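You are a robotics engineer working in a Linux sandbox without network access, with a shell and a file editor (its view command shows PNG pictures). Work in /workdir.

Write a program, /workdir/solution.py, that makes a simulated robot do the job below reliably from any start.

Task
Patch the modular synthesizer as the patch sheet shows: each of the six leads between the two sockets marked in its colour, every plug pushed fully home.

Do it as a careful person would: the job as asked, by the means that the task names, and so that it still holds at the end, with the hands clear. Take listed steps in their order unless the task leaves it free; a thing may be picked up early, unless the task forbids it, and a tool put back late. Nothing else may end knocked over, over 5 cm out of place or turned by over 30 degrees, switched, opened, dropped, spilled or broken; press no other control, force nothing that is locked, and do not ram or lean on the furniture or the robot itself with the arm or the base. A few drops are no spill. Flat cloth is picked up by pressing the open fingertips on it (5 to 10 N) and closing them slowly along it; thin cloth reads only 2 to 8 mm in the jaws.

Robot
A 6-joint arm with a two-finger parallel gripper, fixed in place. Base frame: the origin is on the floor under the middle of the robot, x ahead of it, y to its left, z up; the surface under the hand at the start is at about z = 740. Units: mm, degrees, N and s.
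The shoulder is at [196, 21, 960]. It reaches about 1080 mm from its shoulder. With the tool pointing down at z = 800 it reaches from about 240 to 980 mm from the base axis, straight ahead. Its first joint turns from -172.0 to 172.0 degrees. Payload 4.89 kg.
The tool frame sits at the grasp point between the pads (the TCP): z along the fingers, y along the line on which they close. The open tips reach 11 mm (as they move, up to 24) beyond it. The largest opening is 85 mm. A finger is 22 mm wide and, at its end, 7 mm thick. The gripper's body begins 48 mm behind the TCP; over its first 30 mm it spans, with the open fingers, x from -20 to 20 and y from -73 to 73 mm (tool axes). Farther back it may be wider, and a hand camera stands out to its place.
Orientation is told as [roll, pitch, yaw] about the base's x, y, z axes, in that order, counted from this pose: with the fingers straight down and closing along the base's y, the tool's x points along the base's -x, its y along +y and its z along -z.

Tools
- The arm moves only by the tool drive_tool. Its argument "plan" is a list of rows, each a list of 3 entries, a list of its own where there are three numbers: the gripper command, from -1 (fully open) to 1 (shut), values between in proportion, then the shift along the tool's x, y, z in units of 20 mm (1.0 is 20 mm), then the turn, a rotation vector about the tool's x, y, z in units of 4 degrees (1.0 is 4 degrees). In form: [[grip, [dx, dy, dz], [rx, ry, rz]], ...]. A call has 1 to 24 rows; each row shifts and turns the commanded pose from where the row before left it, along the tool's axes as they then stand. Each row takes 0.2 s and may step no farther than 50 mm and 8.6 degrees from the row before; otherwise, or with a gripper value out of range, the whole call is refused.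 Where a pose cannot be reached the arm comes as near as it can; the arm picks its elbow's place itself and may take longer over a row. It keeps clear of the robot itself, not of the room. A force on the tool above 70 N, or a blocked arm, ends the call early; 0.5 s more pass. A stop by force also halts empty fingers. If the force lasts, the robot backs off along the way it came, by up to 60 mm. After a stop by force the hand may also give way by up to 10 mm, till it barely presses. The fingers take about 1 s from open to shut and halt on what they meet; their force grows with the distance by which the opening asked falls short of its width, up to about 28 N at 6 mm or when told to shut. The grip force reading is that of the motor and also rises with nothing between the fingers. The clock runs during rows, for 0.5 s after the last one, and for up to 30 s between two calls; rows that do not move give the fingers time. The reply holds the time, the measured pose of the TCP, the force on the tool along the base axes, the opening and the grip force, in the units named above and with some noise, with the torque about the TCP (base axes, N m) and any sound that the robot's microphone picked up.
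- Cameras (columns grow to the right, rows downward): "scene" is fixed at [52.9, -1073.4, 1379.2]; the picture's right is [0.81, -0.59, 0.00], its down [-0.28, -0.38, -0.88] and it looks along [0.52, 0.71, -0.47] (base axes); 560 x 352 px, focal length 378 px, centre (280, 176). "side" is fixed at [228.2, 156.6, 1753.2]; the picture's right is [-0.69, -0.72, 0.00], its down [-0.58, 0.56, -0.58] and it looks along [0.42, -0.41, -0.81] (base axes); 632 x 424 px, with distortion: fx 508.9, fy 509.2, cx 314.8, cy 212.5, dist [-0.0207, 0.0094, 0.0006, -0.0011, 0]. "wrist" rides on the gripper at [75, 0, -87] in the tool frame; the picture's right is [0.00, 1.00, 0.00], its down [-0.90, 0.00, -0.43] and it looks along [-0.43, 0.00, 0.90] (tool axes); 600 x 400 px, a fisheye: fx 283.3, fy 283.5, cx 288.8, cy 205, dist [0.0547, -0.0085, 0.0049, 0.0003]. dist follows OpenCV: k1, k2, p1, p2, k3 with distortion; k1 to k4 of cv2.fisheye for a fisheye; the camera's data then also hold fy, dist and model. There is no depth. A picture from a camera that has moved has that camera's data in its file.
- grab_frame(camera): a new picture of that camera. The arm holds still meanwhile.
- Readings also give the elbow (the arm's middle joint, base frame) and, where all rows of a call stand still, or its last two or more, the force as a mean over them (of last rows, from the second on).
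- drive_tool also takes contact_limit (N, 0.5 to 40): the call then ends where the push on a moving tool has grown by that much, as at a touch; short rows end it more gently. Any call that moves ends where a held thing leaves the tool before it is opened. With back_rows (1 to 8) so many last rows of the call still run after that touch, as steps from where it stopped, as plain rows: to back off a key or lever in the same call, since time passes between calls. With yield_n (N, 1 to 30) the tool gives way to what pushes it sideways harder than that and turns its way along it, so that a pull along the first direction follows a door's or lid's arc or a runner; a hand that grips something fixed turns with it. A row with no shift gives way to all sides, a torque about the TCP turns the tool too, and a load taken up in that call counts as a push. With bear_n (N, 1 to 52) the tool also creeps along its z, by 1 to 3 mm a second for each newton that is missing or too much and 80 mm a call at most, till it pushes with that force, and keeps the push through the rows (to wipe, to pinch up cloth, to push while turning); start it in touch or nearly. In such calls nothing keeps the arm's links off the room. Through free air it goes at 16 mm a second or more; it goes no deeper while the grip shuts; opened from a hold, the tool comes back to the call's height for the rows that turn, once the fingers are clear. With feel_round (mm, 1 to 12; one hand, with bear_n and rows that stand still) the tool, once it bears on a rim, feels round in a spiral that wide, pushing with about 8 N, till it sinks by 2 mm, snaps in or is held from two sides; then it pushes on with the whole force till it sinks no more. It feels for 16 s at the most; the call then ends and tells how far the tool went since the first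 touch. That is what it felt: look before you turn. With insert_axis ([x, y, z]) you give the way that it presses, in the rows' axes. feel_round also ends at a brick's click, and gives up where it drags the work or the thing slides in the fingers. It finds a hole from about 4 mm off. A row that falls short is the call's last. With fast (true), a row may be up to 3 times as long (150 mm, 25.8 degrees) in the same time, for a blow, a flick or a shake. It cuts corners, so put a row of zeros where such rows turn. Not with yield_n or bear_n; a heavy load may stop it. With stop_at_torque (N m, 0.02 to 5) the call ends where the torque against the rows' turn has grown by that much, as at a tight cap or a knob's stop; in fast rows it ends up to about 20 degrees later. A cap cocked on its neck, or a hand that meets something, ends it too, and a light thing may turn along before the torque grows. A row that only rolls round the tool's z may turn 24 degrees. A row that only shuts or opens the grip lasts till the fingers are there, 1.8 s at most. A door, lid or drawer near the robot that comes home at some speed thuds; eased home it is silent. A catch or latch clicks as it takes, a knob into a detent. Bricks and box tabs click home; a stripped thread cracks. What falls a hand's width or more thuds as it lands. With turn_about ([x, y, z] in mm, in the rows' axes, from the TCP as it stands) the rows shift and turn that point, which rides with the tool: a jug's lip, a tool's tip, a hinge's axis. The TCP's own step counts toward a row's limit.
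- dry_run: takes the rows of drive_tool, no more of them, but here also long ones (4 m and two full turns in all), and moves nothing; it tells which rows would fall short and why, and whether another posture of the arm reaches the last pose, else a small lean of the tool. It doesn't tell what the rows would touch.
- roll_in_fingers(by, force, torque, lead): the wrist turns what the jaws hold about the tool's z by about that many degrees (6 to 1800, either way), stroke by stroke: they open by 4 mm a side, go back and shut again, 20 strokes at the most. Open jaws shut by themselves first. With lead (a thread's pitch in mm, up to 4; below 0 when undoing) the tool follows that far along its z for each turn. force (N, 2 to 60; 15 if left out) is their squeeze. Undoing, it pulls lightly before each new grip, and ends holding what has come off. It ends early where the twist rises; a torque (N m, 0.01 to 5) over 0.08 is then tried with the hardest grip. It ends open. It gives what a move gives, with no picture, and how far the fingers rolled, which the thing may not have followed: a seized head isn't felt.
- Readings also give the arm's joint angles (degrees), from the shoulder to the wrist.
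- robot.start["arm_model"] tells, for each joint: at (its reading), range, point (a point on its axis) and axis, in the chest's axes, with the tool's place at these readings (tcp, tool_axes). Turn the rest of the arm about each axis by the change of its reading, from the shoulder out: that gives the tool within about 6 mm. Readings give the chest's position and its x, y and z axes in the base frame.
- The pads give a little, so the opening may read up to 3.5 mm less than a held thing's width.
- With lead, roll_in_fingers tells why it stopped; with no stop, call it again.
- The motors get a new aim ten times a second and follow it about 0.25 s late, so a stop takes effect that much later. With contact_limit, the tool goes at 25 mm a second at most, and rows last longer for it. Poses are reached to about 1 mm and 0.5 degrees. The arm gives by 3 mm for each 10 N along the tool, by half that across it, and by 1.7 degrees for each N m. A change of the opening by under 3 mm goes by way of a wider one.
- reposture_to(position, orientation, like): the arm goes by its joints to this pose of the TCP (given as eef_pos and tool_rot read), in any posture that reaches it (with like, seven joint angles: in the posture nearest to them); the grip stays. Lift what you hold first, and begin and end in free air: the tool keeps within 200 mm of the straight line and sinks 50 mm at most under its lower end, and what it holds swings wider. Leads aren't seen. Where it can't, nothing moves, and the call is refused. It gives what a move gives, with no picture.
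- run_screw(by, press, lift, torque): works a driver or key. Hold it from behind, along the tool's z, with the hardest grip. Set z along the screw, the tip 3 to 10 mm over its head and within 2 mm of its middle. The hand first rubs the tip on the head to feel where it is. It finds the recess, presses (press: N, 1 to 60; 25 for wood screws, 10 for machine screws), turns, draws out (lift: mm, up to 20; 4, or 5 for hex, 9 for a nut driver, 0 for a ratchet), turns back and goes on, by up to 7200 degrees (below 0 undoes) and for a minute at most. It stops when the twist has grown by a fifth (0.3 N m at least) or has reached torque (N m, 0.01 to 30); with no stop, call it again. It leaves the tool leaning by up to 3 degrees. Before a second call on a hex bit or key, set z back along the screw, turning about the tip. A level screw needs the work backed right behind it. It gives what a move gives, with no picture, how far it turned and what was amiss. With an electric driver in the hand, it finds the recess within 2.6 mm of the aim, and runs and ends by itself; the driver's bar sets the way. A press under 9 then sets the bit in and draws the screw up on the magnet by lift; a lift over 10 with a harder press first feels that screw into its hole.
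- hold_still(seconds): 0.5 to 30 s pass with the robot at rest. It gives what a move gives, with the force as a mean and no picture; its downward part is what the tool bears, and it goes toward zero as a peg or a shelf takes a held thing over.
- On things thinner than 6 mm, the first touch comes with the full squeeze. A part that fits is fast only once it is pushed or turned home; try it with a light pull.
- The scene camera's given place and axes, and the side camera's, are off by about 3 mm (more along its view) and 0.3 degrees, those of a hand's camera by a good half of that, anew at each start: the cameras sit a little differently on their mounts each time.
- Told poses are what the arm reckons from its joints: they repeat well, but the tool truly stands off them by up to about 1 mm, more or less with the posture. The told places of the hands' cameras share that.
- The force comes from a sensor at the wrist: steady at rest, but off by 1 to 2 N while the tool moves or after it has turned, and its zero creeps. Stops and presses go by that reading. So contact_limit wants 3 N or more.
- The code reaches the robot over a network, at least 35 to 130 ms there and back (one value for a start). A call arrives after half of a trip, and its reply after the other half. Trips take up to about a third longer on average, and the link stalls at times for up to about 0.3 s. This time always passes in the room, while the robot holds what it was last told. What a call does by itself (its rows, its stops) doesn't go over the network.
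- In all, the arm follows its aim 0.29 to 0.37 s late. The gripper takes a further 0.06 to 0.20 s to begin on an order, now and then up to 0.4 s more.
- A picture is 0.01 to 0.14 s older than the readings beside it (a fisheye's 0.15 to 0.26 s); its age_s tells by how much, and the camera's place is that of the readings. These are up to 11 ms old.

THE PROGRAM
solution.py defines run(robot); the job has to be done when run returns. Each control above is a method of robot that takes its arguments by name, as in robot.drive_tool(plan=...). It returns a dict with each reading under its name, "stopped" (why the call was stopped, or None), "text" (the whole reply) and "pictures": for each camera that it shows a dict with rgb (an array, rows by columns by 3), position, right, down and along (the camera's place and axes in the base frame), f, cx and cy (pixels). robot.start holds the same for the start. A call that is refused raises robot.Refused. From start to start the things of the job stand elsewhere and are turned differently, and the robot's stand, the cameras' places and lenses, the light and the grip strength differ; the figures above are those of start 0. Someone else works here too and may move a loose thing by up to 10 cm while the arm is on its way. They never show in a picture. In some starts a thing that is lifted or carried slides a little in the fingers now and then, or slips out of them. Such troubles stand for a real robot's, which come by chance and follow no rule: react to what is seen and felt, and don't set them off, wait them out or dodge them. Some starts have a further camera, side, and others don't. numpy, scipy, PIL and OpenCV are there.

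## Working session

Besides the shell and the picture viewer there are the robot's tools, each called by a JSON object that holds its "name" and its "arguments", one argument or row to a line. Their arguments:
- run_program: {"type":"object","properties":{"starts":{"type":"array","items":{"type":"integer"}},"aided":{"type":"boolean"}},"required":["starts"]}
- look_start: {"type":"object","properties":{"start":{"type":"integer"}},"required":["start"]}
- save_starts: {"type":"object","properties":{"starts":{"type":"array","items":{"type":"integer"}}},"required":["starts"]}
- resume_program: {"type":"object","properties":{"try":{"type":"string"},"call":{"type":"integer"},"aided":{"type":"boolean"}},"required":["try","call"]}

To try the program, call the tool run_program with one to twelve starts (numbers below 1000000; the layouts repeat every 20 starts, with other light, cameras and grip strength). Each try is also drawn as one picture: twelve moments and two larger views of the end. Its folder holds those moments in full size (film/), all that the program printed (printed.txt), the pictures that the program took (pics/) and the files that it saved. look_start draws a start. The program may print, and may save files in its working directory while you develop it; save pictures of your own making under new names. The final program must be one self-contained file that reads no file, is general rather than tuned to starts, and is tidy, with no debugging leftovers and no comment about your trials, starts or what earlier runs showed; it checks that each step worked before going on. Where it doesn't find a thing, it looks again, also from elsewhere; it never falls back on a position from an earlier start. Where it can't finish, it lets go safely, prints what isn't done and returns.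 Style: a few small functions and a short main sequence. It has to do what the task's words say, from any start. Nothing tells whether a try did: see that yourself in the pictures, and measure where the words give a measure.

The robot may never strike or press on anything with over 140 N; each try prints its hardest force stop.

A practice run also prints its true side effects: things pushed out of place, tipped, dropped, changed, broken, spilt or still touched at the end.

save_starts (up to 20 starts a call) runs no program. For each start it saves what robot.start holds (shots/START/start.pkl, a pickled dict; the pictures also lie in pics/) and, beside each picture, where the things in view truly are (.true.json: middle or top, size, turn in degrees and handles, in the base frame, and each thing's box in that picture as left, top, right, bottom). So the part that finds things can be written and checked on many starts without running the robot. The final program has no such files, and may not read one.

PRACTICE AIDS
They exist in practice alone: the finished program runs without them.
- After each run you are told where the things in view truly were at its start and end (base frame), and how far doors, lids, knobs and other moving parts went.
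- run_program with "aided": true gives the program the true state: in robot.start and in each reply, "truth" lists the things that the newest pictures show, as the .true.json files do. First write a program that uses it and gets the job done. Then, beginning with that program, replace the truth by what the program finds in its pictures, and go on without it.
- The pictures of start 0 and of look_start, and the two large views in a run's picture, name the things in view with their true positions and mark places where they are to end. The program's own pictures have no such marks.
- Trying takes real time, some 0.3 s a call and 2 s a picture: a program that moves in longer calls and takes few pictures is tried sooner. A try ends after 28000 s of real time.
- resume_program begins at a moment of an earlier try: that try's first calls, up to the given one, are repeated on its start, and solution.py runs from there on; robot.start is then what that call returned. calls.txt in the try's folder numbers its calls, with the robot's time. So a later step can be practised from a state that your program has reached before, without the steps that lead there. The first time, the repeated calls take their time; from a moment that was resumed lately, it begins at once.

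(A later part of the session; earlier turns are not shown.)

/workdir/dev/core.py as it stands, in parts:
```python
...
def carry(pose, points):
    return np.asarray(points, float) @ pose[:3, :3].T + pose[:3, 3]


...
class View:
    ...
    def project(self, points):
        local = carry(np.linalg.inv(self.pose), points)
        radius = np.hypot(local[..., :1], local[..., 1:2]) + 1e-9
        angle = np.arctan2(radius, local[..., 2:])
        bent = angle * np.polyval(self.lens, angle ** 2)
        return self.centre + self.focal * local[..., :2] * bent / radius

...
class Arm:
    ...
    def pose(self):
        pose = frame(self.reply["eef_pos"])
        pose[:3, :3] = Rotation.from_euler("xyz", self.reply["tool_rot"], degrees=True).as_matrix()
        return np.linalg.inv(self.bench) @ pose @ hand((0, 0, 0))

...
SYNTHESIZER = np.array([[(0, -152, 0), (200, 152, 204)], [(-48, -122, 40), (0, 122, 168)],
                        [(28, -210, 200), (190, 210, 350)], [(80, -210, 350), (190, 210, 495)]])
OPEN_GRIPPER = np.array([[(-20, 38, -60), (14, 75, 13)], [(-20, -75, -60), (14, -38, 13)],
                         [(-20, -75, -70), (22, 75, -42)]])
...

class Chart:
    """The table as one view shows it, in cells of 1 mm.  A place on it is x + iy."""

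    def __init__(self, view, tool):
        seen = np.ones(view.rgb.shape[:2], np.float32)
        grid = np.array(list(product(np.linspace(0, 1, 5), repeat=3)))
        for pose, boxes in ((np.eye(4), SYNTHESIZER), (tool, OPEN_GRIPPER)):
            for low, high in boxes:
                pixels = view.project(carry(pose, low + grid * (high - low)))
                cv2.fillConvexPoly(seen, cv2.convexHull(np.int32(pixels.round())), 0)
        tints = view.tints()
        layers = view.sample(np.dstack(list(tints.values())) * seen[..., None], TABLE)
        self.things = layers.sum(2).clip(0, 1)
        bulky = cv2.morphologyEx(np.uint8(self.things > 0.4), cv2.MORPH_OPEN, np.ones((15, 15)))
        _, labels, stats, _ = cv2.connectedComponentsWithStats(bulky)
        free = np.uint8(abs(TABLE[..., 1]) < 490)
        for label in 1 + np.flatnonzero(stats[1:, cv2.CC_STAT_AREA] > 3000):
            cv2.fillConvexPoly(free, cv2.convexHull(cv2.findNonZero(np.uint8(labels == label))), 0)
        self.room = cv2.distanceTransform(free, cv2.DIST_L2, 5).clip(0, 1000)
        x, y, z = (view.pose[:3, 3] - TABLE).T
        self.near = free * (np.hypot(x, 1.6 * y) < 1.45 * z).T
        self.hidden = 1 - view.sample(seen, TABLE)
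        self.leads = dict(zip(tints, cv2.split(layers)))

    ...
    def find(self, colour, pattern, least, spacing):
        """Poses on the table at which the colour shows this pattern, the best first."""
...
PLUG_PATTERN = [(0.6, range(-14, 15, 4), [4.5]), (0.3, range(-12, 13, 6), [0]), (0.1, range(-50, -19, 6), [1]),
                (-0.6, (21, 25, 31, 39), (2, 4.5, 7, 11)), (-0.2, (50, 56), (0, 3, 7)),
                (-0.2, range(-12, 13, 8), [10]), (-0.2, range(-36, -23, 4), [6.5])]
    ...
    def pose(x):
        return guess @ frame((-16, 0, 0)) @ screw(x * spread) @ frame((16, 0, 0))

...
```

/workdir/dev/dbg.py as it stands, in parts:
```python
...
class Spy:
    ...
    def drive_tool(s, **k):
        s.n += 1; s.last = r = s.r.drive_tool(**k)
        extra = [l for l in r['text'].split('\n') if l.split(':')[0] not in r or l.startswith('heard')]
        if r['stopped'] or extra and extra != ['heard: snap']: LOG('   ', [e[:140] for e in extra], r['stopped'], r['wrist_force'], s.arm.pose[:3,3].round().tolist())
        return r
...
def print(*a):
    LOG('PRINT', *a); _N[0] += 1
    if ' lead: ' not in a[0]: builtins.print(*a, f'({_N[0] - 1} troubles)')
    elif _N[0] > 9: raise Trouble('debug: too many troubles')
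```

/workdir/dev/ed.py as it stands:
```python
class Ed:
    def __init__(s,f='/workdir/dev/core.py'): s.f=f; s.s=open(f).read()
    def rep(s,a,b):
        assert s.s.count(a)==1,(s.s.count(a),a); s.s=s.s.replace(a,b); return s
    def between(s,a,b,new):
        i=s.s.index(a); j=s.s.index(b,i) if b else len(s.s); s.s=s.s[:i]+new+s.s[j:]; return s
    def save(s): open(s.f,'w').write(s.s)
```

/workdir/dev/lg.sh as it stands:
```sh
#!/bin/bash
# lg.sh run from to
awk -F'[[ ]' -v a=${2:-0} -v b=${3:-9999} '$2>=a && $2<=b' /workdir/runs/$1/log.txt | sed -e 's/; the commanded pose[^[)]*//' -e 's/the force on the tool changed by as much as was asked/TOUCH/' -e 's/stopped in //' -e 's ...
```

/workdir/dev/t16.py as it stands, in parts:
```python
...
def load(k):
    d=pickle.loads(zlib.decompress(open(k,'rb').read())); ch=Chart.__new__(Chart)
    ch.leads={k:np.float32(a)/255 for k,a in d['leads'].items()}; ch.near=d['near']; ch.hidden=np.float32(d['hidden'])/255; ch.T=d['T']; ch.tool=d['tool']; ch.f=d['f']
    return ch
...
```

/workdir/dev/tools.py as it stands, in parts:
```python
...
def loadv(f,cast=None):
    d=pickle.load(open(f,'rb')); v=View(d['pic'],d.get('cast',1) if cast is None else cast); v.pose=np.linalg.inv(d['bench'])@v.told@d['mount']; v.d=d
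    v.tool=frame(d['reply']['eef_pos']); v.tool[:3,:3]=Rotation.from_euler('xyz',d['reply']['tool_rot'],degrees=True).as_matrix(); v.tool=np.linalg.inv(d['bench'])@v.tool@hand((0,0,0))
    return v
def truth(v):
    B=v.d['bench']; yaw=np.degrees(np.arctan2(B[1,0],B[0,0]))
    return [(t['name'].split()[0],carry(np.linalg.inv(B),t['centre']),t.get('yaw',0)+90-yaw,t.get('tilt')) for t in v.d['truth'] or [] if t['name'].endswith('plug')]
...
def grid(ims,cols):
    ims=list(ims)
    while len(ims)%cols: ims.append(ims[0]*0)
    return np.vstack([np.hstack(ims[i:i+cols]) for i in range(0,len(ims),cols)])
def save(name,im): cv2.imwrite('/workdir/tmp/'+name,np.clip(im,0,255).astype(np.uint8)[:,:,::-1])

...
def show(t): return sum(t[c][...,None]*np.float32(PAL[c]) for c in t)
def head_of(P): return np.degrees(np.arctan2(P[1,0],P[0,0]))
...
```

View /workdir/tmp/a.png

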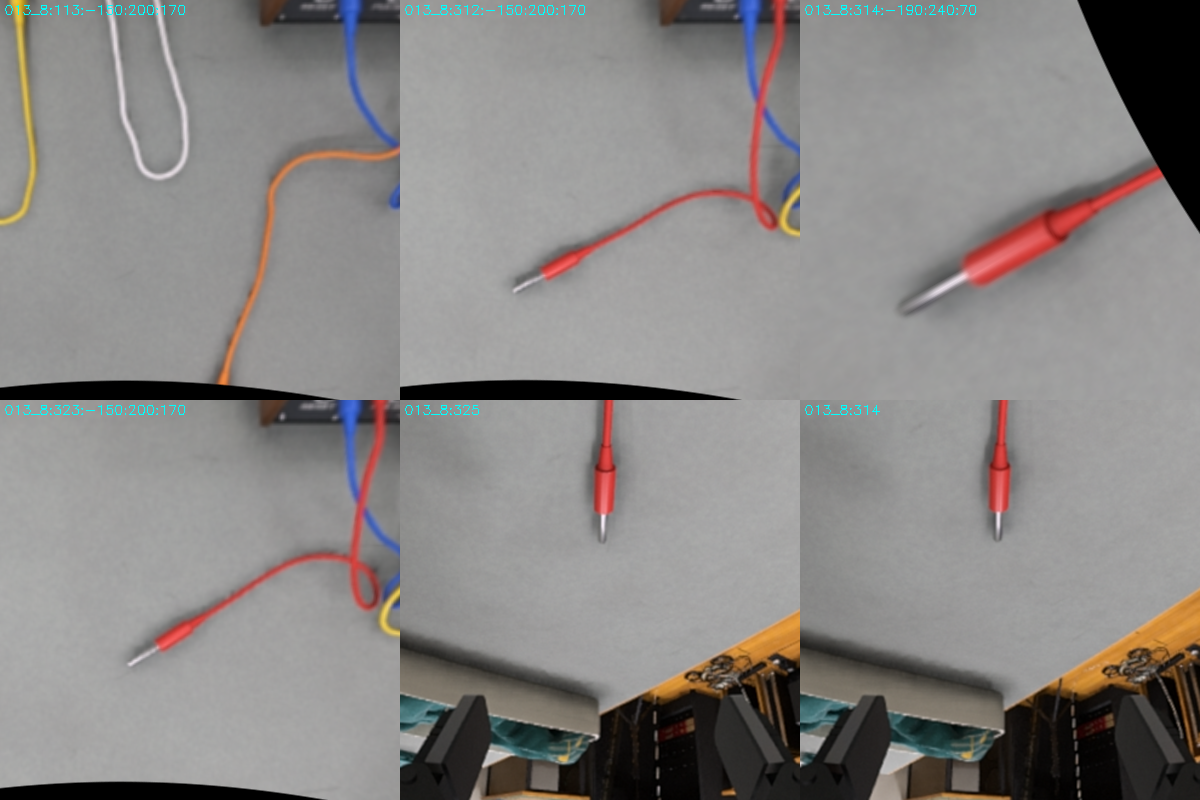

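```bash
cd /workdir; cat > dev/t30.py <<'E'
from tools import *
ims=[]
for c in (314,325,329):
    v=loadv(f'/workdir/runs/013_start8/v{c:03d}.pkl'); ch=Chart(v,v.tool); ch.scores=[]
    F=ch.find('red',PLUG_PATTERN,.4,15)[:3]
    print(c,v.pose[:3,3].round(),[(P[:2,3],round(head_of(P)),round(float(s),2)) for P,s in zip(F,ch.scores)],[(t[1].round(),round(t[2]),t[3]) for t in truth(v) if t[0]=='red'])
    im=show(ch.leads)+40*ch.near[...,None]+ch.hidden[...,None]*(0,0,60)
    ims.append(im[::-1,::-1][200:,:600])
save('a.png',grid(ims[:2],2))
E
python3 dev/t30.py
```

```text
314 [-143.  126.  190.] [(array([-208.,  236.]), 120, 1.0), (array([-200.,  222.]), 116, 0.57), (array([-216.,  250.]), 120, 0.53)] [(array([ -7., 110., 122.]), 0, 90), (array([-208.,  239.,    7.]), 119, 90)]
325 [-109.  119.  189.] [] [(array([ -7., 110., 122.]), 0, 90), (array([-184.,  228.,    7.]), 123, 90)]
329 [-117.  116.  189.] [] [(array([ -7., 110., 122.]), 0, 90), (array([-184.,  228.,    7.]), 123, 90)]
```

View /workdir/tmp/a.png

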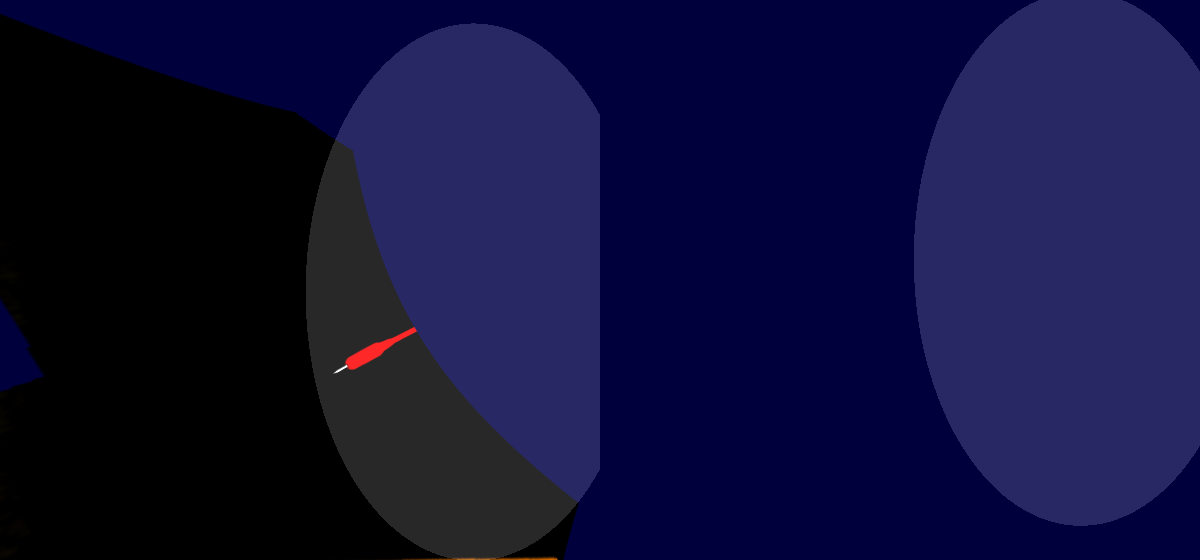

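```bash
cd /workdir/dev; python3 - <<'E'
from ed import *
e=Ed()
e.rep("""        seen = np.ones(view.rgb.shape[:2], np.float32)
        grid = np.array(list(product(np.linspace(0, 1, 5), repeat=3)))
        for pose, boxes in ((np.eye(4), SYNTHESIZER), (tool, OPEN_GRIPPER)):
            for low, high in boxes:
                pixels = view.project(carry(pose, low + grid * (high - low)))
                cv2.fillConvexPoly(seen, cv2.convexHull(np.int32(pixels.round())), 0)
        tints = view.tints()
""","""        tints, seen = view.tints(), open_sight(view, tool)
""")
e.rep('''class Chart:
''','''def open_sight(view, tool):
    """The pixels in which neither the synthesizer nor the gripper hides the table."""
    seen = np.ones(view.rgb.shape[:2], np.float32)
    grid = np.array(list(product(np.linspace(0, 1, 7), repeat=3)))
    for pose, boxes in ((np.eye(4), SYNTHESIZER), (tool, OPEN_GRIPPER)):
        for low, high in boxes:
            points = carry(pose, low + grid * (high - low))
            points = points[(points - view.pose[:3, 3]) @ view.pose[:3, 2] > 0]
            if len(points):
                cv2.fillConvexPoly(seen, cv2.convexHull(np.int32(view.project(points).round())), 0)
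    return seen


class Chart:
''')
e.save()
E
cd ..; python3 dev/t30.py; cat dev/core.py dev/dbg.py > solution.py
```

```text
314 [-143.  126.  190.] [(array([-208.,  236.]), 120, 1.0), (array([-200.,  222.]), 116, 0.57), (array([-216.,  250.]), 120, 0.53)] [(array([ -7., 110., 122.]), 0, 90), (array([-208.,  239.,    7.]), 119, 90)]
325 [-109.  119.  189.] [(array([-184.,  226.]), 124, 0.98), (array([-176.,  212.]), 124, 0.63), (array([-192.,  240.]), 120, 0.45)] [(array([ -7., 110., 122.]), 0, 90), (array([-184.,  228.,    7.]), 123, 90)]
329 [-117.  116.  189.] [(array([-182.,  224.]), 124, 0.99), (array([-174.,  210.]), 120, 0.56), (array([-190.,  238.]), 120, 0.54)] [(array([ -7., 110., 122.]), 0, 90), (array([-184.,  228.,    7.]), 123, 90)]
```

{"name": "run_program", "arguments": {
  "starts": [20,37,30,31,25,35,24,38,22],
  "aided": true
}}

```text
start 20: the program ran to its end; ended at 966 s after 269 calls; force stops 0; side effects: none; picture: runs/015_start20/film.png
truly, at the start (base frame, mm): red patch lead middle [684.0, -678.0, 743.0]; red plug middle [769.0, -584.0, 746.0], turned -51.0 degrees; red plug middle [794.0, -615.0, 746.0], turned -51.0 degrees; blue patch lead middle [565.0, -109.0, 743.0]; blue plug middle [690.0, -90.0, 746.0], turned -90.0 degrees; blue plug middle [690.0, -130.0, 746.0], turned -90.0 degrees; yellow patch lead middle [718.0, -30.0, 747.0]; yellow plug middle [832.0, 22.0, 746.0], turned -75.0 degrees; yellow plug middle [843.0, -17.0, 746.0], turned -75.0 degrees; green patch lead middle [548.0, -524.0, 743.0]; green plug middle [669.0, -492.0, 746.0], turned -84.0 degrees; green plug middle [674.0, -531.0, 746.0], turned -84.0 degrees; white patch lead middle [540.0, -3.0, 743.0]; white plug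 middle [666.0, -2.0, 746.0], turned -98.0 degrees; white plug middle [660.0, -41.0, 746.0], turned -98.0 degrees; orange patch lead middle [515.0, -708.0, 743.0]
truly, at the end (base frame, mm): red patch lead middle [681.0, -675.0, 743.0]; red plug middle [769.0, -584.0, 747.0], turned -52.0 degrees; red plug middle [794.0, -616.0, 747.0], turned -52.0 degrees; blue patch lead middle [533.0, -278.0, 781.0]; blue plug middle [622.0, -371.0, 788.0], turned -86.0 degrees; blue plug middle [611.0, -204.0, 825.0], turned 94.0 degrees; yellow patch lead middle [718.0, -33.0, 747.0]; yellow plug middle [832.0, 22.0, 747.0], turned -74.0 degrees; yellow plug middle [840.0, -17.0, 747.0], turned -74.0 degrees; green patch lead middle [548.0, -524.0, 743.0]; green plug middle [669.0, -492.0, 746.0], turned -84.0 degrees; green plug middle [674.0, -531.0, 746.0], turned -84.0 degrees; white patch lead middle [540.0, -3.0, 743.0]; white plug middle [666.0, -2.0, 746.0], turned -98.0 degrees; white plug middle [660.0, -41.0, 747.0], turned -98.0 degrees; orange patch lead middle [471.0, -328.0, 762.0]
Not done: debug: too many troubles. Leads left to patch: ['orange', 'yellow', 'white', 'green', 'red'] (10 troubles)

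start 37: the program ran to its end; ended at 1386 s after 418 calls; force stops 0; side effects: none; picture: runs/015_start37/film.png
truly, at the start (base frame, mm): red patch lead middle [817.0, -265.0, 743.0]; red plug middle [929.0, -324.0, 746.0], turned -127.0 degrees; red plug middle [905.0, -356.0, 746.0], turned -127.0 degrees; blue patch lead middle [672.0, 72.0, 743.0]; blue plug middle [793.0, 109.0, 746.0], turned -82.0 degrees; blue plug middle [799.0, 69.0, 746.0], turned -82.0 degrees; yellow patch lead middle [790.0, 187.0, 743.0]; yellow plug middle [911.0, 149.0, 746.0], turned -116.0 degrees; yellow plug middle [893.0, 113.0, 746.0], turned -116.0 degrees; green patch lead middle [668.0, -371.0, 744.0]; green plug middle [787.0, -336.0, 746.0], turned -83.0 degrees; green plug middle [794.0, -362.0, 746.0], turned -79.0 degrees; white patch lead middle [655.0, 211.0, 743.0]; white plug middle [779.0, 192.0, 747.0], turned -108.0 degrees; white plug middle [767.0, 154.0, 746.0], turned -108.0 degrees; orange patch lead middle [666.0, -433.0, 743.0]
truly, at the end (base frame, mm): red patch lead middle [814.0, -275.0, 743.0]; red plug middle [925.0, -312.0, 747.0], turned -131.0 degrees; red plug middle [911.0, -354.0, 747.0], turned -88.0 degrees; blue patch lead middle [664.0, -92.0, 784.0]; blue plug middle [747.0, -4.0, 825.0], turned -90.0 degrees; blue plug middle [748.0, -172.0, 788.0], turned -90.0 degrees; yellow patch lead middle [643.0, -70.0, 790.0]; yellow plug middle [748.0, -116.0, 825.0], turned -89.0 degrees; yellow plug middle [748.0, -60.0, 825.0], turned -89.0 degrees; green patch lead middle [649.0, -153.0, 818.0]; green plug middle [748.0, -116.0, 862.0], turned -90.0 degrees; green plug middle [748.0, -172.0, 862.0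], turned 92.0 degrees; white patch lead middle [613.0, -264.0, 782.0]; white plug middle [521.0, -411.0, 747.0], turned 162.0 degrees; white plug middle [748.0, -228.0, 862.0], turned 90.0 degrees; orange patch lead middle [644.0, -180.0, 776.0]
Not done: debug: too many troubles. Leads left to patch: ['white', 'red'] (10 troubles)

start 30: the program ran to its end; ended at 997 s after 311 calls; force stops 0; side effects: none; picture: runs/015_start30/film.png
truly, at the start (base frame, mm): red patch lead middle [743.0, -404.0, 745.0]; red plug middle [870.0, -403.0, 746.0], turned -106.0 degrees; red plug middle [859.0, -441.0, 746.0], turned -106.0 degrees; blue patch lead middle [616.0, -3.0, 743.0]; blue plug middle [742.0, 9.0, 746.0], turned -94.0 degrees; yellow patch lead middle [753.0, 118.0, 743.0]; green patch lead middle [639.0, -462.0, 743.0]; green plug middle [760.0, -428.0, 746.0], turned -83.0 degrees; green plug middle [765.0, -468.0, 746.0], turned -83.0 degrees; white patch lead middle [562.0, 55.0, 743.0]; white plug middle [684.0, 89.0, 746.0], turned -84.0 degrees; white plug middle [688.0, 49.0, 746.0], turned -84.0 degrees; orange patch lead middle [754.0, -536.0, 743.0]; orange plug middle [873.0, -578.0, 746.0], turned -118.0 degrees; orange plug middle [854.0, -613.0, 746.0], turned -118.0 degrees; patch sheet middle [781.0, -210.0, 1087.0], turned -92.0 degrees
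truly, at the end (base frame, mm): red patch lead middle [561.0, -127.0, 826.0]; red plug middle [667.0, -150.0, 862.0], turned -92.0 degrees; red plug middle [669.0, -94.0, 862.0], turned -92.0 degrees; blue patch lead middle [569.0, -169.0, 778.0]; blue plug middle [663.0, -262.0, 788.0], turned -92.0 degrees; yellow patch lead middle [557.0, -184.0, 792.0]; yellow plug middle [667.0, -150.0, 825.0], turned -92.0 degrees; yellow plug middle [664.0, -206.0, 825.0], turned -89.0 degrees; green patch lead middle [571.0, -223.0, 811.0]; green plug middle [665.0, -206.0, 862.0], turned 88.0 degrees; green plug middle [663.0, -262.0, 862.0], turned -92.0 degrees; white patch lead middle [563.0, -279.0, 805.0]; white plug middle [663.0, -262.0, 825.0], turned 88.0 degrees; white plug middle [661.0, -318.0, 862.0], turned -92.0 degrees; orange patch lead middle [558.0, -270.0, 781.0]; orange plug middle [665.0, -206.0, 788.0], turned 88.0 degrees
All six leads are patched. (0 troubles)

start 31: the program ran to its end; ended at 839 s after 255 calls; force stops 0; side effects: none; picture: runs/015_start31/film.png
truly, at the start (base frame, mm): red patch lead middle [647.0, -494.0, 743.0]; red plug middle [770.0, -463.0, 746.0], turned -85.0 degrees; red plug middle [773.0, -502.0, 746.0], turned -85.0 degrees; blue patch lead middle [685.0, -21.0, 743.0]; blue plug middle [809.0, 3.0, 746.0], turned -88.0 degrees; blue plug middle [811.0, -37.0, 746.0], turned -88.0 degrees; yellow patch lead middle [737.0, 186.0, 743.0]; yellow plug middle [862.0, 206.0, 746.0], turned -90.0 degrees; yellow plug middle [862.0, 166.0, 746.0], turned -90.0 degrees; green patch lead middle [758.0, -384.0, 743.0]; green plug middle [882.0, -411.0, 746.0], turned -111.0 degrees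; green plug middle [865.0, -447.0, 746.0], turned -112.0 degrees; white patch lead middle [705.0, 108.0, 743.0]; white plug middle [830.0, 123.0, 746.0], turned -92.0 degrees; white plug middle [828.0, 83.0, 746.0], turned -92.0 degrees; orange patch lead middle [754.0, -540.0, 743.0]
truly, at the end (base frame, mm): red patch lead middle [647.0, -493.0, 743.0]; red plug middle [770.0, -463.0, 747.0], turned -85.0 degrees; red plug middle [773.0, -503.0, 747.0], turned -84.0 degrees; blue patch lead middle [652.0, -196.0, 782.0]; blue plug middle [712.0, -104.0, 825.0], turned -88.0 degrees; blue plug middle [717.0, -272.0, 788.0], turned -88.0 degrees; yellow patch lead middle [564.0, -116.0, 765.0]; yellow plug middle [526.0, 56.0, 747.0], turned 8.0 degrees; yellow plug middle [713.0, -160.0, 825.0], turned -88.0 degrees; green patch lead middle [758.0, -384.0, 743.0]; green plug middle [882.0, -411.0, 746.0], turned -111.0 degrees; green plug middle [865.0, -447.0, 746.0], turned -112.0 degrees; white patch lead middle [705.0, 108.0, 743.0]; white plug middle [830.0, 123.0, 746.0], turned -92.0 degrees; white plug middle [828.0, 83.0, 746.0], turned -92.0 degrees; orange patch lead middle [613.0, -280.0, 776.0]
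Not done: debug: too many troubles. Leads left to patch: ['yellow', 'white', 'green', 'red'] (10 troubles)

start 25: the program ran to its end; ended at 1602 s after 503 calls; force stops 0; side effects: none; picture: runs/015_start25/film.png
truly, at the start (base frame, mm): red patch lead middle [691.0, -590.0, 743.0]; red plug middle [809.0, -545.0, 746.0], turned -78.0 degrees; red plug middle [818.0, -584.0, 746.0], turned -78.0 degrees; blue patch lead middle [570.0, -137.0, 745.0]; blue plug middle [693.0, -113.0, 746.0], turned 104.0 degrees; blue plug middle [691.0, -149.0, 748.0], turned 80.0 degrees; yellow patch lead middle [703.0, -18.0, 749.0]; yellow plug middle [823.0, -54.0, 746.0], turned -115.0 degrees; yellow plug middle [807.0, -91.0, 746.0], turned -115.0 degrees; green patch lead middle [588.0, -532.0, 743.0]; green plug middle [713.0, -513.0, 746.0], turned -90.0 degrees; green plug middle [713.0, -552.0, 746.0], turned -90.0 degrees; white patch lead middle [609.0, -49.0, 743.0]; white plug middle [722.0, 9.0, 746.0], turned -73.0 degrees; white plug middle [732.0, -30.0, 746.0], turned -72.0 degrees; orange patch lead middle [648.0, -702.0, 743.0]
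truly, at the end (base frame, mm): red patch lead middle [532.0, -239.0, 820.0]; red plug middle [640.0, -257.0, 862.0], turned -87.0 degrees; red plug middle [637.0, -201.0, 862.0], turned -87.0 degrees; blue patch lead middle [549.0, -285.0, 785.0]; blue plug middle [637.0, -201.0, 825.0], turned 93.0 degrees; blue plug middle [645.0, -369.0, 788.0], turned -87.0 degrees; yellow patch lead middle [533.0, -291.0, 790.0]; yellow plug middle [642.0, -313.0, 825.0], turned -87.0 degrees; yellow plug middle [640.0, -257.0, 825.0], turned -87.0 degrees; green patch lead middle [535.0, -347.0, 824.0]; green plug middle [645.0, -369.0, 862.0], turned 93.0 degrees; green plug middle [642.0, -313.0, 862.0], turned -87.0 degrees; white patch lead middle [542.0, -418.0, 808.0]; white plug middle [648.0, -425.0, 862.0], turned -87.0 degrees; white plug middle [645.0, -369.0, 825.0], turned -87.0 degrees; orange patch lead middle [541.0, -382.0, 782.0]
All six leads are patched. (7 troubles)

start 35: the program ran to its end; ended at 773 s after 271 calls; force stops 0; side effects: none; picture: runs/015_start35/film.png
truly, at the start (base frame, mm): red patch lead middle [584.0, -488.0, 743.0]; red plug middle [709.0, -469.0, 746.0], turned -90.0 degrees; red plug middle [709.0, -509.0, 746.0], turned -90.0 degrees; blue patch lead middle [510.0, -13.0, 743.0]; blue plug middle [635.0, 5.0, 747.0], turned -91.0 degrees; blue plug middle [634.0, -35.0, 746.0], turned -90.0 degrees; yellow patch lead middle [715.0, 78.0, 743.0]; yellow plug middle [816.0, 151.0, 746.0], turned -60.0 degrees; yellow plug middle [836.0, 116.0, 746.0], turned -60.0 degrees; green patch lead middle [478.0, -345.0, 743.0]; green plug middle [597.0, -387.0, 746.0], turned -119.0 degrees;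 green plug middle [578.0, -422.0, 746.0], turned -119.0 degrees; white patch lead middle [624.0, 24.0, 743.0]; white plug middle [740.0, 43.0, 746.0], turned -75.0 degrees; white plug middle [750.0, 4.0, 746.0], turned -75.0 degrees; orange patch lead middle [586.0, -603.0, 743.0]
truly, at the end (base frame, mm): red patch lead middle [557.0, -147.0, 815.0]; red plug middle [656.0, -105.0, 862.0], turned -89.0 degrees; red plug middle [658.0, -161.0, 862.0], turned 92.0 degrees; blue patch lead middle [563.0, -187.0, 777.0]; blue plug middle [660.0, -273.0, 788.0], turned -89.0 degrees; blue plug middle [656.0, -106.0, 825.0], turned -88.0 degrees; yellow patch lead middle [551.0, -202.0, 789.0]; yellow plug middle [658.0, -161.0, 825.0], turned -88.0 degrees; yellow plug middle [659.0, -217.0, 825.0], turned 91.0 degrees; green patch lead middle [553.0, -243.0, 821.0]; green plug middle [660.0, -273.0, 862.0], turned -89.0 degrees; green plug middle [659.0, -217.0, 862.0], turned -88.0 degrees; white patch lead middle [553.0, -300.0, 814.0]; white plug middle [662.0, -329.0, 862.0], turned -89.0 degrees; white plug middle [660.0, -273.0, 825.0], turned -88.0 degrees; orange patch lead middle [557.0, -286.0, 776.0]
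All six leads are patched. (0 troubles)

start 24: the program ran to its end; ended at 1462 s after 450 calls; force stops 0; side effects: none; picture: runs/015_start24/film.png
truly, at the start (base frame, mm): red patch lead middle [721.0, -399.0, 743.0]; red plug middle [848.0, -400.0, 746.0], turned -99.0 degrees; red plug middle [841.0, -439.0, 746.0], turned -99.0 degrees; blue patch lead middle [746.0, 44.0, 743.0]; blue plug middle [872.0, 36.0, 746.0], turned -102.0 degrees; blue plug middle [863.0, -3.0, 746.0], turned -102.0 degrees; yellow patch lead middle [739.0, 138.0, 743.0]; yellow plug middle [865.0, 146.0, 746.0], turned -95.0 degrees; yellow plug middle [862.0, 106.0, 746.0], turned -95.0 degrees; green patch lead middle [560.0, -423.0, 743.0]; green plug middle [684.0, -396.0, 747.0], turned -88.0 degrees; green plug middle [684.0, -437.0, 746.0], turned -87.0 degrees; white patch lead middle [632.0, -19.0, 743.0]; white plug middle [757.0, 0.0, 746.0], turned -91.0 degrees; white plug middle [757.0, -40.0, 746.0], turned -91.0 degrees; orange patch lead middle [668.0, -555.0, 743.0]
truly, at the end (base frame, mm): red patch lead middle [561.0, -129.0, 826.0]; red plug middle [670.0, -101.0, 862.0], turned 89.0 degrees; red plug middle [670.0, -156.0, 862.0], turned 89.0 degrees; blue patch lead middle [570.0, -175.0, 784.0]; blue plug middle [670.0, -101.0, 825.0], turned 90.0 degrees; blue plug middle [668.0, -268.0, 788.0], turned 89.0 degrees; yellow patch lead middle [561.0, -187.0, 786.0]; yellow plug middle [669.0, -212.0, 825.0], turned -91.0 degrees; yellow plug middle [669.0, -157.0, 825.0], turned -90.0 degrees; green patch lead middle [577.0, -233.0, 810.0]; green plug middle [668.0, -213.0, 862.0], turned -91.0 degrees; green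 plug middle [668.0, -268.0, 862.0], turned -91.0 degrees; white patch lead middle [564.0, -319.0, 815.0]; white plug middle [668.0, -269.0, 825.0], turned -91.0 degrees; white plug middle [667.0, -325.0, 862.0], turned 90.0 degrees; orange patch lead middle [565.0, -278.0, 784.0]
All six leads are patched. (5 troubles)

start 38: the program ran to its end; ended at 876 s after 294 calls; force stops 0; side effects: none; picture: runs/015_start38/film.png
truly, at the start (base frame, mm): red patch lead middle [166.0, -636.0, 743.0]; red plug middle [267.0, -712.0, 746.0], turned -136.0 degrees; red plug middle [239.0, -740.0, 746.0], turned -136.0 degrees; blue patch lead middle [556.0, -445.0, 743.0]; blue plug middle [663.0, -513.0, 746.0], turned -132.0 degrees; blue plug middle [636.0, -543.0, 746.0], turned -132.0 degrees; yellow patch lead middle [726.0, -252.0, 744.0]; yellow plug middle [784.0, -362.0, 746.0], turned -162.0 degrees; yellow plug middle [746.0, -378.0, 747.0], turned -164.0 degrees; green patch lead middle [265.0, -801.0, 743.0]; green plug middle [385.0, -842.0, 746.0], turned -118.0 degrees; green plug middle [366.0, -878.0, 746.0], turned -118.0 degrees; white patch lead middle [736.0, -366.0, 743.0]; white plug middle [788.0, -480.0, 746.0], turned -165.0 degrees; white plug middle [749.0, -491.0, 746.0], turned -165.0 degrees; orange patch lead middle [124.0, -809.0, 743.0]
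truly, at the end (base frame, mm): red patch lead middle [398.0, -456.0, 816.0]; red plug middle [496.0, -501.0, 862.0], turned -134.0 degrees; red plug middle [457.0, -542.0, 862.0], turned 46.0 degrees; blue patch lead middle [360.0, -487.0, 777.0]; blue plug middle [380.0, -622.0, 788.0], turned 46.0 degrees; blue plug middle [496.0, -501.0, 825.0], turned 46.0 degrees; yellow patch lead middle [359.0, -486.0, 787.0]; yellow plug middle [419.0, -582.0, 825.0], turned -134.0 degrees; yellow plug middle [457.0, -542.0, 825.0], turned -134.0 degrees; green patch lead middle [321.0, -530.0, 821.0]; green plug middle [380.0, -622.0, 862.0], turned -135.0 degrees; green plug middle [418.0, -582.0, 862.0], turned -134.0 degrees; white patch lead middle [270.0, -589.0, 813.0]; white plug middle [380.0, -622.0, 825.0], turned -134.0 degrees; white plug middle [341.0, -662.0, 862.0], turned 47.0 degrees; orange patch lead middle [297.0, -557.0, 784.0]
All six leads are patched. (0 troubles)

start 22: the program ran to its end; ended at 888 s after 301 calls; force stops 0; side effects: none; picture: runs/015_start22/film.png
truly, at the start (base frame, mm): red patch lead middle [542.0, -341.0, 743.0]; red plug middle [666.0, -321.0, 746.0], turned -90.0 degrees; red plug middle [667.0, -361.0, 746.0], turned -90.0 degrees; blue patch lead middle [565.0, 140.0, 743.0]; blue plug middle [690.0, 160.0, 746.0], turned -90.0 degrees; blue plug middle [690.0, 120.0, 746.0], turned -90.0 degrees; yellow patch lead middle [655.0, 314.0, 743.0]; yellow plug middle [778.0, 342.0, 746.0], turned -86.0 degrees; yellow plug middle [781.0, 302.0, 746.0], turned -86.0 degrees; green patch lead middle [710.0, -303.0, 743.0]; green plug middle [818.0, -272.0, 746.0], turned -63.0 degrees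; green plug middle [837.0, -308.0, 746.0], turned -63.0 degrees; white patch lead middle [675.0, 208.0, 743.0]; white plug middle [795.0, 249.0, 746.0], turned -80.0 degrees; white plug middle [801.0, 210.0, 746.0], turned -80.0 degrees; orange patch lead middle [666.0, -526.0, 743.0]
truly, at the end (base frame, mm): red patch lead middle [528.0, 13.0, 815.0]; red plug middle [624.0, 56.0, 862.0], turned -89.0 degrees; red plug middle [625.0, 0.0, 862.0], turned 91.0 degrees; blue patch lead middle [535.0, -29.0, 784.0]; blue plug middle [624.0, 56.0, 825.0], turned -89.0 degrees; blue plug middle [627.0, -112.0, 788.0], turned 91.0 degrees; yellow patch lead middle [522.0, -46.0, 791.0]; yellow plug middle [625.0, 0.0, 825.0], turned -89.0 degrees; yellow plug middle [626.0, -56.0, 825.0], turned 91.0 degrees; green patch lead middle [528.0, -58.0, 827.0]; green plug middle [627.0, -112.0, 862.0], turned -89.0 degrees; green plug middle [626.0, -56.0, 862.0], turned -89.0 degrees; white patch lead middle [530.0, -177.0, 813.0]; white plug middle [629.0, -168.0, 862.0], turned -89.0 degrees; white plug middle [628.0, -112.0, 825.0], turned -89.0 degrees; orange patch lead middle [523.0, -123.0, 780.0]
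All six leads are patched. (0 troubles)
```

```bash
cd /workdir; dev/lg.sh 015_start20 | grep -v -e ' shift ' -e ' push '| cut -c1-130
```

```text
[16] aim blue from (-121,271,320) (72,180,-4)0.97 (72,222,-4)0.96 -> (59,225,-14) c21
[18] aim blue from (58,275,161) (74,220,-4)1.00 (72,180,-4)1.00 -> (61,223,-14) c12
[20]     [] row 6: TOUCH[0.4,0.2,1.6] [58.0,224.0,46.0]
[21] took 13.6 4.4 3.2
[22] landing 100
[28] held blue tip [-0.2,2.6,-7.8] pitch -5.7 contrast 0.33 open 13.3 [-0.1,-0.8,0.2]
[30]     [] row 11: TOUCH[-1.6,-0.4,-1.0] [-74.0,110.0,106.0]
[33] held blue tip [-0.2,2.7,-6.8] pitch -4.7 contrast 0.34 open 13.3 [0.3,-0.6,-0.4]
[35]     [] row 11: TOUCH[-1.2,0.5,-0.4] [-74.0,110.0,106.0]
[38] held blue tip [-0.2,2.8,-6.9] pitch -4.8 contrast 0.36 open 13.3 [0.2,-0.4,-0.2]
[40]     [] row 11: TOUCH[-1.5,0.1,-1.0] [-74.0,110.0,108.0]
[43] held blue tip [-0.1,2.8,-6.0] pitch -3.9 contrast 0.35 open 13.3 [0.3,-0.5,0.3]
[45]     [] row 12: TOUCH[-1.2,-0.6,-0.5] [-73.0,110.0,104.0]
[46] PRINT blue lead: the pin did not find its socket
[47]     [] row 11: TOUCH[-2.1,3.5,-4.7] [-86.0,110.0,105.0]
[53] aim blue from (-120,270,321) (-178,170,52)1.00 (-220,-50,-80)0.98 -> (-222,-36,-80) c1
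[55] aim blue from (-222,-35,159) (-220,-52,-80)0.99 -> (-222,-38,-80) c1
[58] took 12.7 0.3 2.8
[59] landing -120
[65] held blue tip [-0.3,1.0,-4.3] pitch -6.6 contrast 0.40 open 12.7 [-0.5,-1.8,0.4]
[75] aim blue from (-120,-270,320) (-260,-268,-108)0.98 -> (-256,-255,-108) c3
[77] aim blue from (-255,-255,161) (-258,-272,-104)0.99 -> (-255,-259,-104) c3
[80] took 12.7 0.5 3.0
[82]     [] row 13: TOUCH[2.1,-2.6,4.4] [-255.0,-257.0,161.0]
[82] PRINT blue lead: the lead was caught or slipped away
[83]     [] row 13: TOUCH[-2.0,2.5,-4.4] [-117.0,24.0,189.0]
[89] aim blue from (-120,-270,320) (-252,-276,-112)1.00 -> (-247,-263,-112) c3
[91] aim blue from (-246,-264,161) (-252,-280,-112)1.00 -> (-247,-267,-112) c3
[94] took 12.7 0.4 4.0
[96]     [] row 13: TOUCH[3.2,-2.1,3.8] [-246.0,-264.0,161.0]
[96] PRINT blue lead: the lead was caught or slipped away
[97]     [] row 13: TOUCH[-3.1,2.2,-4.8] [-114.0,22.0,189.0]
[98]     ['heard: thud'] None [-2.5,2.3,-4.2] [-246.0,-264.0,151.0]
[102] aim blue from (-120,-270,319) (-234,-294,-112)0.99 -> (-229,-281,-112) c3
[104] aim blue from (-229,-281,161) (-234,-300,-108)0.99 -> (-230,-287,-108) c3
[107] took 12.7 0.5 2.4
[109]     [] row 12: TOUCH[2.3,-2.6,4.5] [-229.0,-283.0,161.0]
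[109] PRINT blue lead: the lead was caught or slipped away
[116] aim blue from (-119,-270,320) (-234,-294,-108)0.99 -> (-230,-281,-108) c3
[118] aim blue from (-230,-281,162) (-234,-298,-108)0.99 -> (-230,-285,-108) c3
[121] took 12.7 0.5 3.1
[123]     [] row 13: TOUCH[2.9,-2.4,3.7] [-229.0,-282.0,161.0]
[123] PRINT blue lead: the lead was caught or slipped away
[124]     [] row 16: TOUCH[-2.3,2.5,-4.0] [-113.0,12.0,189.0]
[130] aim blue from (-119,-270,320) (-234,-296,-104)0.99 -> None
[132] aim blue from (-160,-0,321) (-234,-298,-104)0.97 -> None
[134] aim blue from (-119,270,320)  -> None
[136] aim blue from (-19,-331,281)  -> None
[138] aim blue from (-19,330,277)  -> None
[143]     ['heard: pop'] None [0.3,-0.2,-0.9] [-29.0,-57.0,68.0]
[144] landing -140
[150] held blue tip [-0.0,1.2,-1.0] pitch -0.1 contrast 0.47 open 12.7 [-0.6,-2.4,0.9]
[160] aim blue from (-120,-270,319)  -> None
[162] aim blue from (-160,-0,320) (-290,-228,-120)0.99 -> (-283,-216,-120) c2
[164] aim blue from (-283,-216,162) (-290,-230,-120)1.00 -> (-283,-218,-120) c2
[167] took 12.7 0.5 3.1
[169]     [] row 13: TOUCH[2.3,-2.8,4.3] [-282.0,-215.0,160.0]
[169] PRINT blue lead: the lead was caught or slipped away
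[176] aim blue from (-120,-270,319)  -> None
[178] aim blue from (-160,-0,320) (-296,-234,-104)0.98 -> (-293,-221,-104) c2
[180] aim blue from (-293,-220,161) (-296,-236,-104)0.99 -> (-293,-223,-104) c2
[183] took 12.7 0.4 2.5
[185]     [] row 13: TOUCH[2.0,-2.4,4.8] [-291.0,-220.0,160.0]
[185] PRINT blue lead: the lead was caught or slipped away
[192] aim blue from (-119,-270,320)  -> None
[194] aim blue from (-160,0,319) (-298,-232,-88)1.00 -> (-301,-219,-78) c4
[196] aim blue from (-299,-219,161) (-298,-234,-88)1.00 -> (-301,-221,-78) c5
[199] took 12.7 0.5 3.4
[203] held blue tip [-0.0,1.5,2.1] pitch 2.5 contrast 0.46 open 12.7 [1.0,-2.0,0.5]
[213] aim orange from (-121,-271,320)  -> (-212,-366,-112) CABLE c30
[215] aim orange from (-212,-367,161)  -> (-215,-374,-84) CABLE c32
[217] aim orange from (-214,-374,161)  -> (-214,-369,-90) CABLE c36
[220] took 3.7 0.5 4.0
[221] landing -120
[222]     [] row 13: TOUCH[2.8,-3.1,3.8] [-214.0,-369.0,161.0]
[222] PRINT orange lead: the lead was caught or slipped away
[229] aim orange from (-121,-270,320) (-180,-428,-180)0.75 (-178,-412,-180)0.72 -> (-236,-404,-124) CABLE c23
[231] aim orange from (-235,-405,160) (-180,-428,-180)0.77 (-186,-468,152)0.74 -> (-242,-416,-112) CABLE c24
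[234] took 3.7 0.4 2.9
[235] landing -130
[236]     [] row 16: TOUCH[3.8,-2.3,4.6] [-242.0,-416.0,159.0]
[236] PRINT orange lead: the lead was caught or slipped away
[237]     [] row 14: TOUCH[-4.2,2.5,-4.1] [-241.0,-414.0,302.0]
[242] aim orange from (-119,-270,319) (-190,-422,80)0.79 (-270,-352,-24)0.75 (-178,-412,-180)0.71 -> (-283,-346,-24) c10
[244] aim orange from (-283,-347,161)  -> (-338,-374,8) CABLE c27
[246] aim orange from (-337,-374,160)  -> (-330,-376,-12) CABLE c28
[249] took 3.7 0.6 2.3
[250] landing -120
[254]     [] row 12: TOUCH[2.2,-2.5,3.1] [-230.0,-327.0,389.0]
[259] aim orange from (-119,270,319) (-202,102,84)0.88 (-118,-12,0)0.71 (-218,28,-112)0.70 -> (-203,88,84) c3
[261] aim orange from (-205,88,162) (-200,106,80)0.96 -> (-202,92,80) c1
[264] took 12.7 0.6 4.1
[265] landing 100
[266]     [] row 16: TOUCH[-1.7,3.2,-4.1] [-202.0,90.0,161.0]
[266] PRINT orange lead: the lead was caught or slipped away
[266] PRINT Not done: debug: too many troubles. Leads left to patch: ['orange','yellow','white','green','red']
[267]     [] row 11: TOUCH[1.8,-3.2,3.4] [-139.0,90.0,475.0]
[268]     ['heard: thud'] None [1.5,-3.0,3.8] [-202.0,92.0,173.0]
[269] END [125.3,148.1,-7.0,-6.7,229.0,234.3,31.7,34.1,61.7,53.1] cpu 105
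```

```bash
cd /workdir; sed -i 's/s.arm.pose\[:3,3\].round().tolist())/carry(np.linalg.inv(s.arm.bench), r["eef_pos"]).round().tolist())/' dev/dbg.py; cat > dev/t31.py <<'E'
from tools import *
for r in sorted(glob.glob('/workdir/runs/01[1235]_start*')):
    F=np.array([pickle.load(open(f,'rb'))['reply']['wrist_force'] for f in sorted(glob.glob(r+'/v*.pkl'))]); n=np.linalg.norm(F,axis=1)
    print(r[14:],np.percentile(n,[50,90,100]).round(1),F[n.argmax()],end=' | ')
E
python3 dev/t31.py; echo;  dev/lg.sh 015_start31 | grep -v -e ' shift ' -e ' push ' -e '] aim' | cut -c1-100 | tail -42
```

```text
011_start12 [2.2 3.  3.6] [-0.6 -2.1 -2.9] | 011_start17 [1.  3.1 4. ] [-0.7  1.5 -3.6] | 011_start6 [1.8 5.5 6.8] [-0.3  5.2  4.4] | 012_start0 [3.3 5.5 8.7] [0.6 4.  7.7] | 012_start10 [1.7 2.1 3. ] [-1.8 -0.9  2.2] | 012_start11 [2.4 4.5 5.7] [5.6 0.5 1.1] | 012_start17 [ 1.9  2.8 30.1] [-22.   20.1   4.2] | 012_start6 [1.3 2.9 4.2] [-0.3  3.1  2.8] | 012_start8 [ 2.3  5.  44.6] [-42.   -2.2  14.9] | 013_start1 [1.3 1.9 2.5] [ 2.  -0.9  1.1] | 013_start13 [1.3 2.5 3.7] [-3.2  0.5  1.8] | 013_start8 [2.3 4.  5. ] [ 2.8 -2.2  3.5] | 015_start20 [2.6 5.4 7.3] [-3.2  3.9 -5.3] | 015_start22 [1.2 3.6 4.3] [ 3.  -1.8  2.5] | 015_start24 [2.5 4.8 6.3] [ 0.8 -3.5 -5.2] | 015_start25 [1.4 5.7 7.7] [-0.9 -1.8  7.4] | 015_start30 [1.6 3.6 5. ] [-2.4  0.2  4.4] | 015_start31 [ 3.1  6.  11.2] [-6.5 -8.9 -2.1] | 015_start35 [0.7 1.5 1.9] [1.3 1.4 0. ] | 015_start37 [1.1 5.5 7.3] [-5.1 -2.7  4.5] | 015_start38 [1.9 4.1 4.8] [ 4.6 -1.1 -1. ] | 
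[127] took 12.8 -0.4 0.2
[129]     [] row 11: TOUCH[3.8,4.8,1.5] [-204.0,-271.0,161.0]
[129] PRINT orange lead: the lead was caught or slipped away
[130]     [] row 10: TOUCH[-3.2,-4.4,-1.9] [-130.0,-122.0,188.0]
[131]     ['heard: thud'] None [-3.1,-4.1,-2.0] [-205.0,-271.0,148.0]
[140] took 12.8 -0.4 -0.4
[142]     [] row 10: TOUCH[3.9,5.8,2.8] [-179.0,-297.0,161.0]
[142] PRINT orange lead: the lead was caught or slipped away
[143]     [] row 9: TOUCH[-3.6,-5.8,-1.9] [-115.0,-111.0,189.0]
[144]     ['heard: thud'] None [-3.6,-5.5,-1.6] [-171.0,-275.0,164.0]
[153] took 12.8 1.5 4.0
[155]     [] row 10: TOUCH[3.6,4.5,2.7] [-155.0,-299.0,161.0]
[155] PRINT orange lead: the lead was caught or slipped away
[156]     [] row 8: TOUCH[-2.7,-4.7,-1.4] [-101.0,-89.0,188.0]
[157]     ['heard: thud'] None [-2.7,-4.5,-1.1] [-147.0,-266.0,165.0]
[166] took 12.8 -0.4 0.3
[168]     [] row 9: TOUCH[3.9,4.9,1.6] [-123.0,-293.0,161.0]
[168] PRINT orange lead: the lead was caught or slipped away
[169]     [] row 8: TOUCH[-3.0,-4.7,-2.3] [-87.0,-41.0,187.0]
[170]     ['heard: thud'] None [-3.0,-4.7,-1.5] [-121.0,-275.0,162.0]
[179] took 12.8 0.3 3.0
[181]     [] row 9: TOUCH[3.0,4.4,2.9] [-98.0,-295.0,161.0]
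[181] PRINT orange lead: the lead was caught or slipped away
[182]     [] row 8: TOUCH[-2.6,-4.6,-2.2] [-93.0,-84.0,188.0]
[183]     ['heard: thud'] None [-2.0,-5.1,-1.6] [-97.0,-295.0,142.0]
[192] took 12.8 -0.6 2.7
[196] held orange tip [-0.2,0.2,-3.3] pitch -5.8 contrast 0.39 open 12.8 
[215] took 12.8 -0.0 0.2
[216] landing 110
[222] held yellow tip [-0.0,0.5,0.4] pitch 0.1 contrast 0.48 open 12.8 [0.1,-0.0,-1.0]
[237] took 12.8 -0.5 0.2
[239]     [] row 13: TOUCH[-3.2,-4.1,-2.0] [-228.0,247.0,161.0]
[239] PRINT yellow lead: the lead was caught or slipped away
[240]     [] row 10: TOUCH[2.9,4.2,1.9] [-109.0,62.0,187.0]
[241]     ['heard: thud'] None [3.0,4.0,2.2] [-211.0,221.0,165.0]
[250] took 12.8 -0.4 0.8
[252]     [] row 12: TOUCH[-4.1,-4.6,-1.1] [-197.0,241.0,161.0]
[252] PRINT yellow lead: the lead was caught or slipped away
[252] PRINT Not done: debug: too many troubles. Leads left to patch: ['yellow','white','green','red'
[253]     [] row 11: TOUCH[4.4,4.7,1.7] [-107.0,71.0,187.0]
[254]     ['heard: thud'] None [4.1,3.9,1.6] [-197.0,240.0,160.0]
[255] END [40.7,42.6,-7.1,-6.9,-200.0,-7.7,154.1,136.1,117.2,114.1] cpu 105
```

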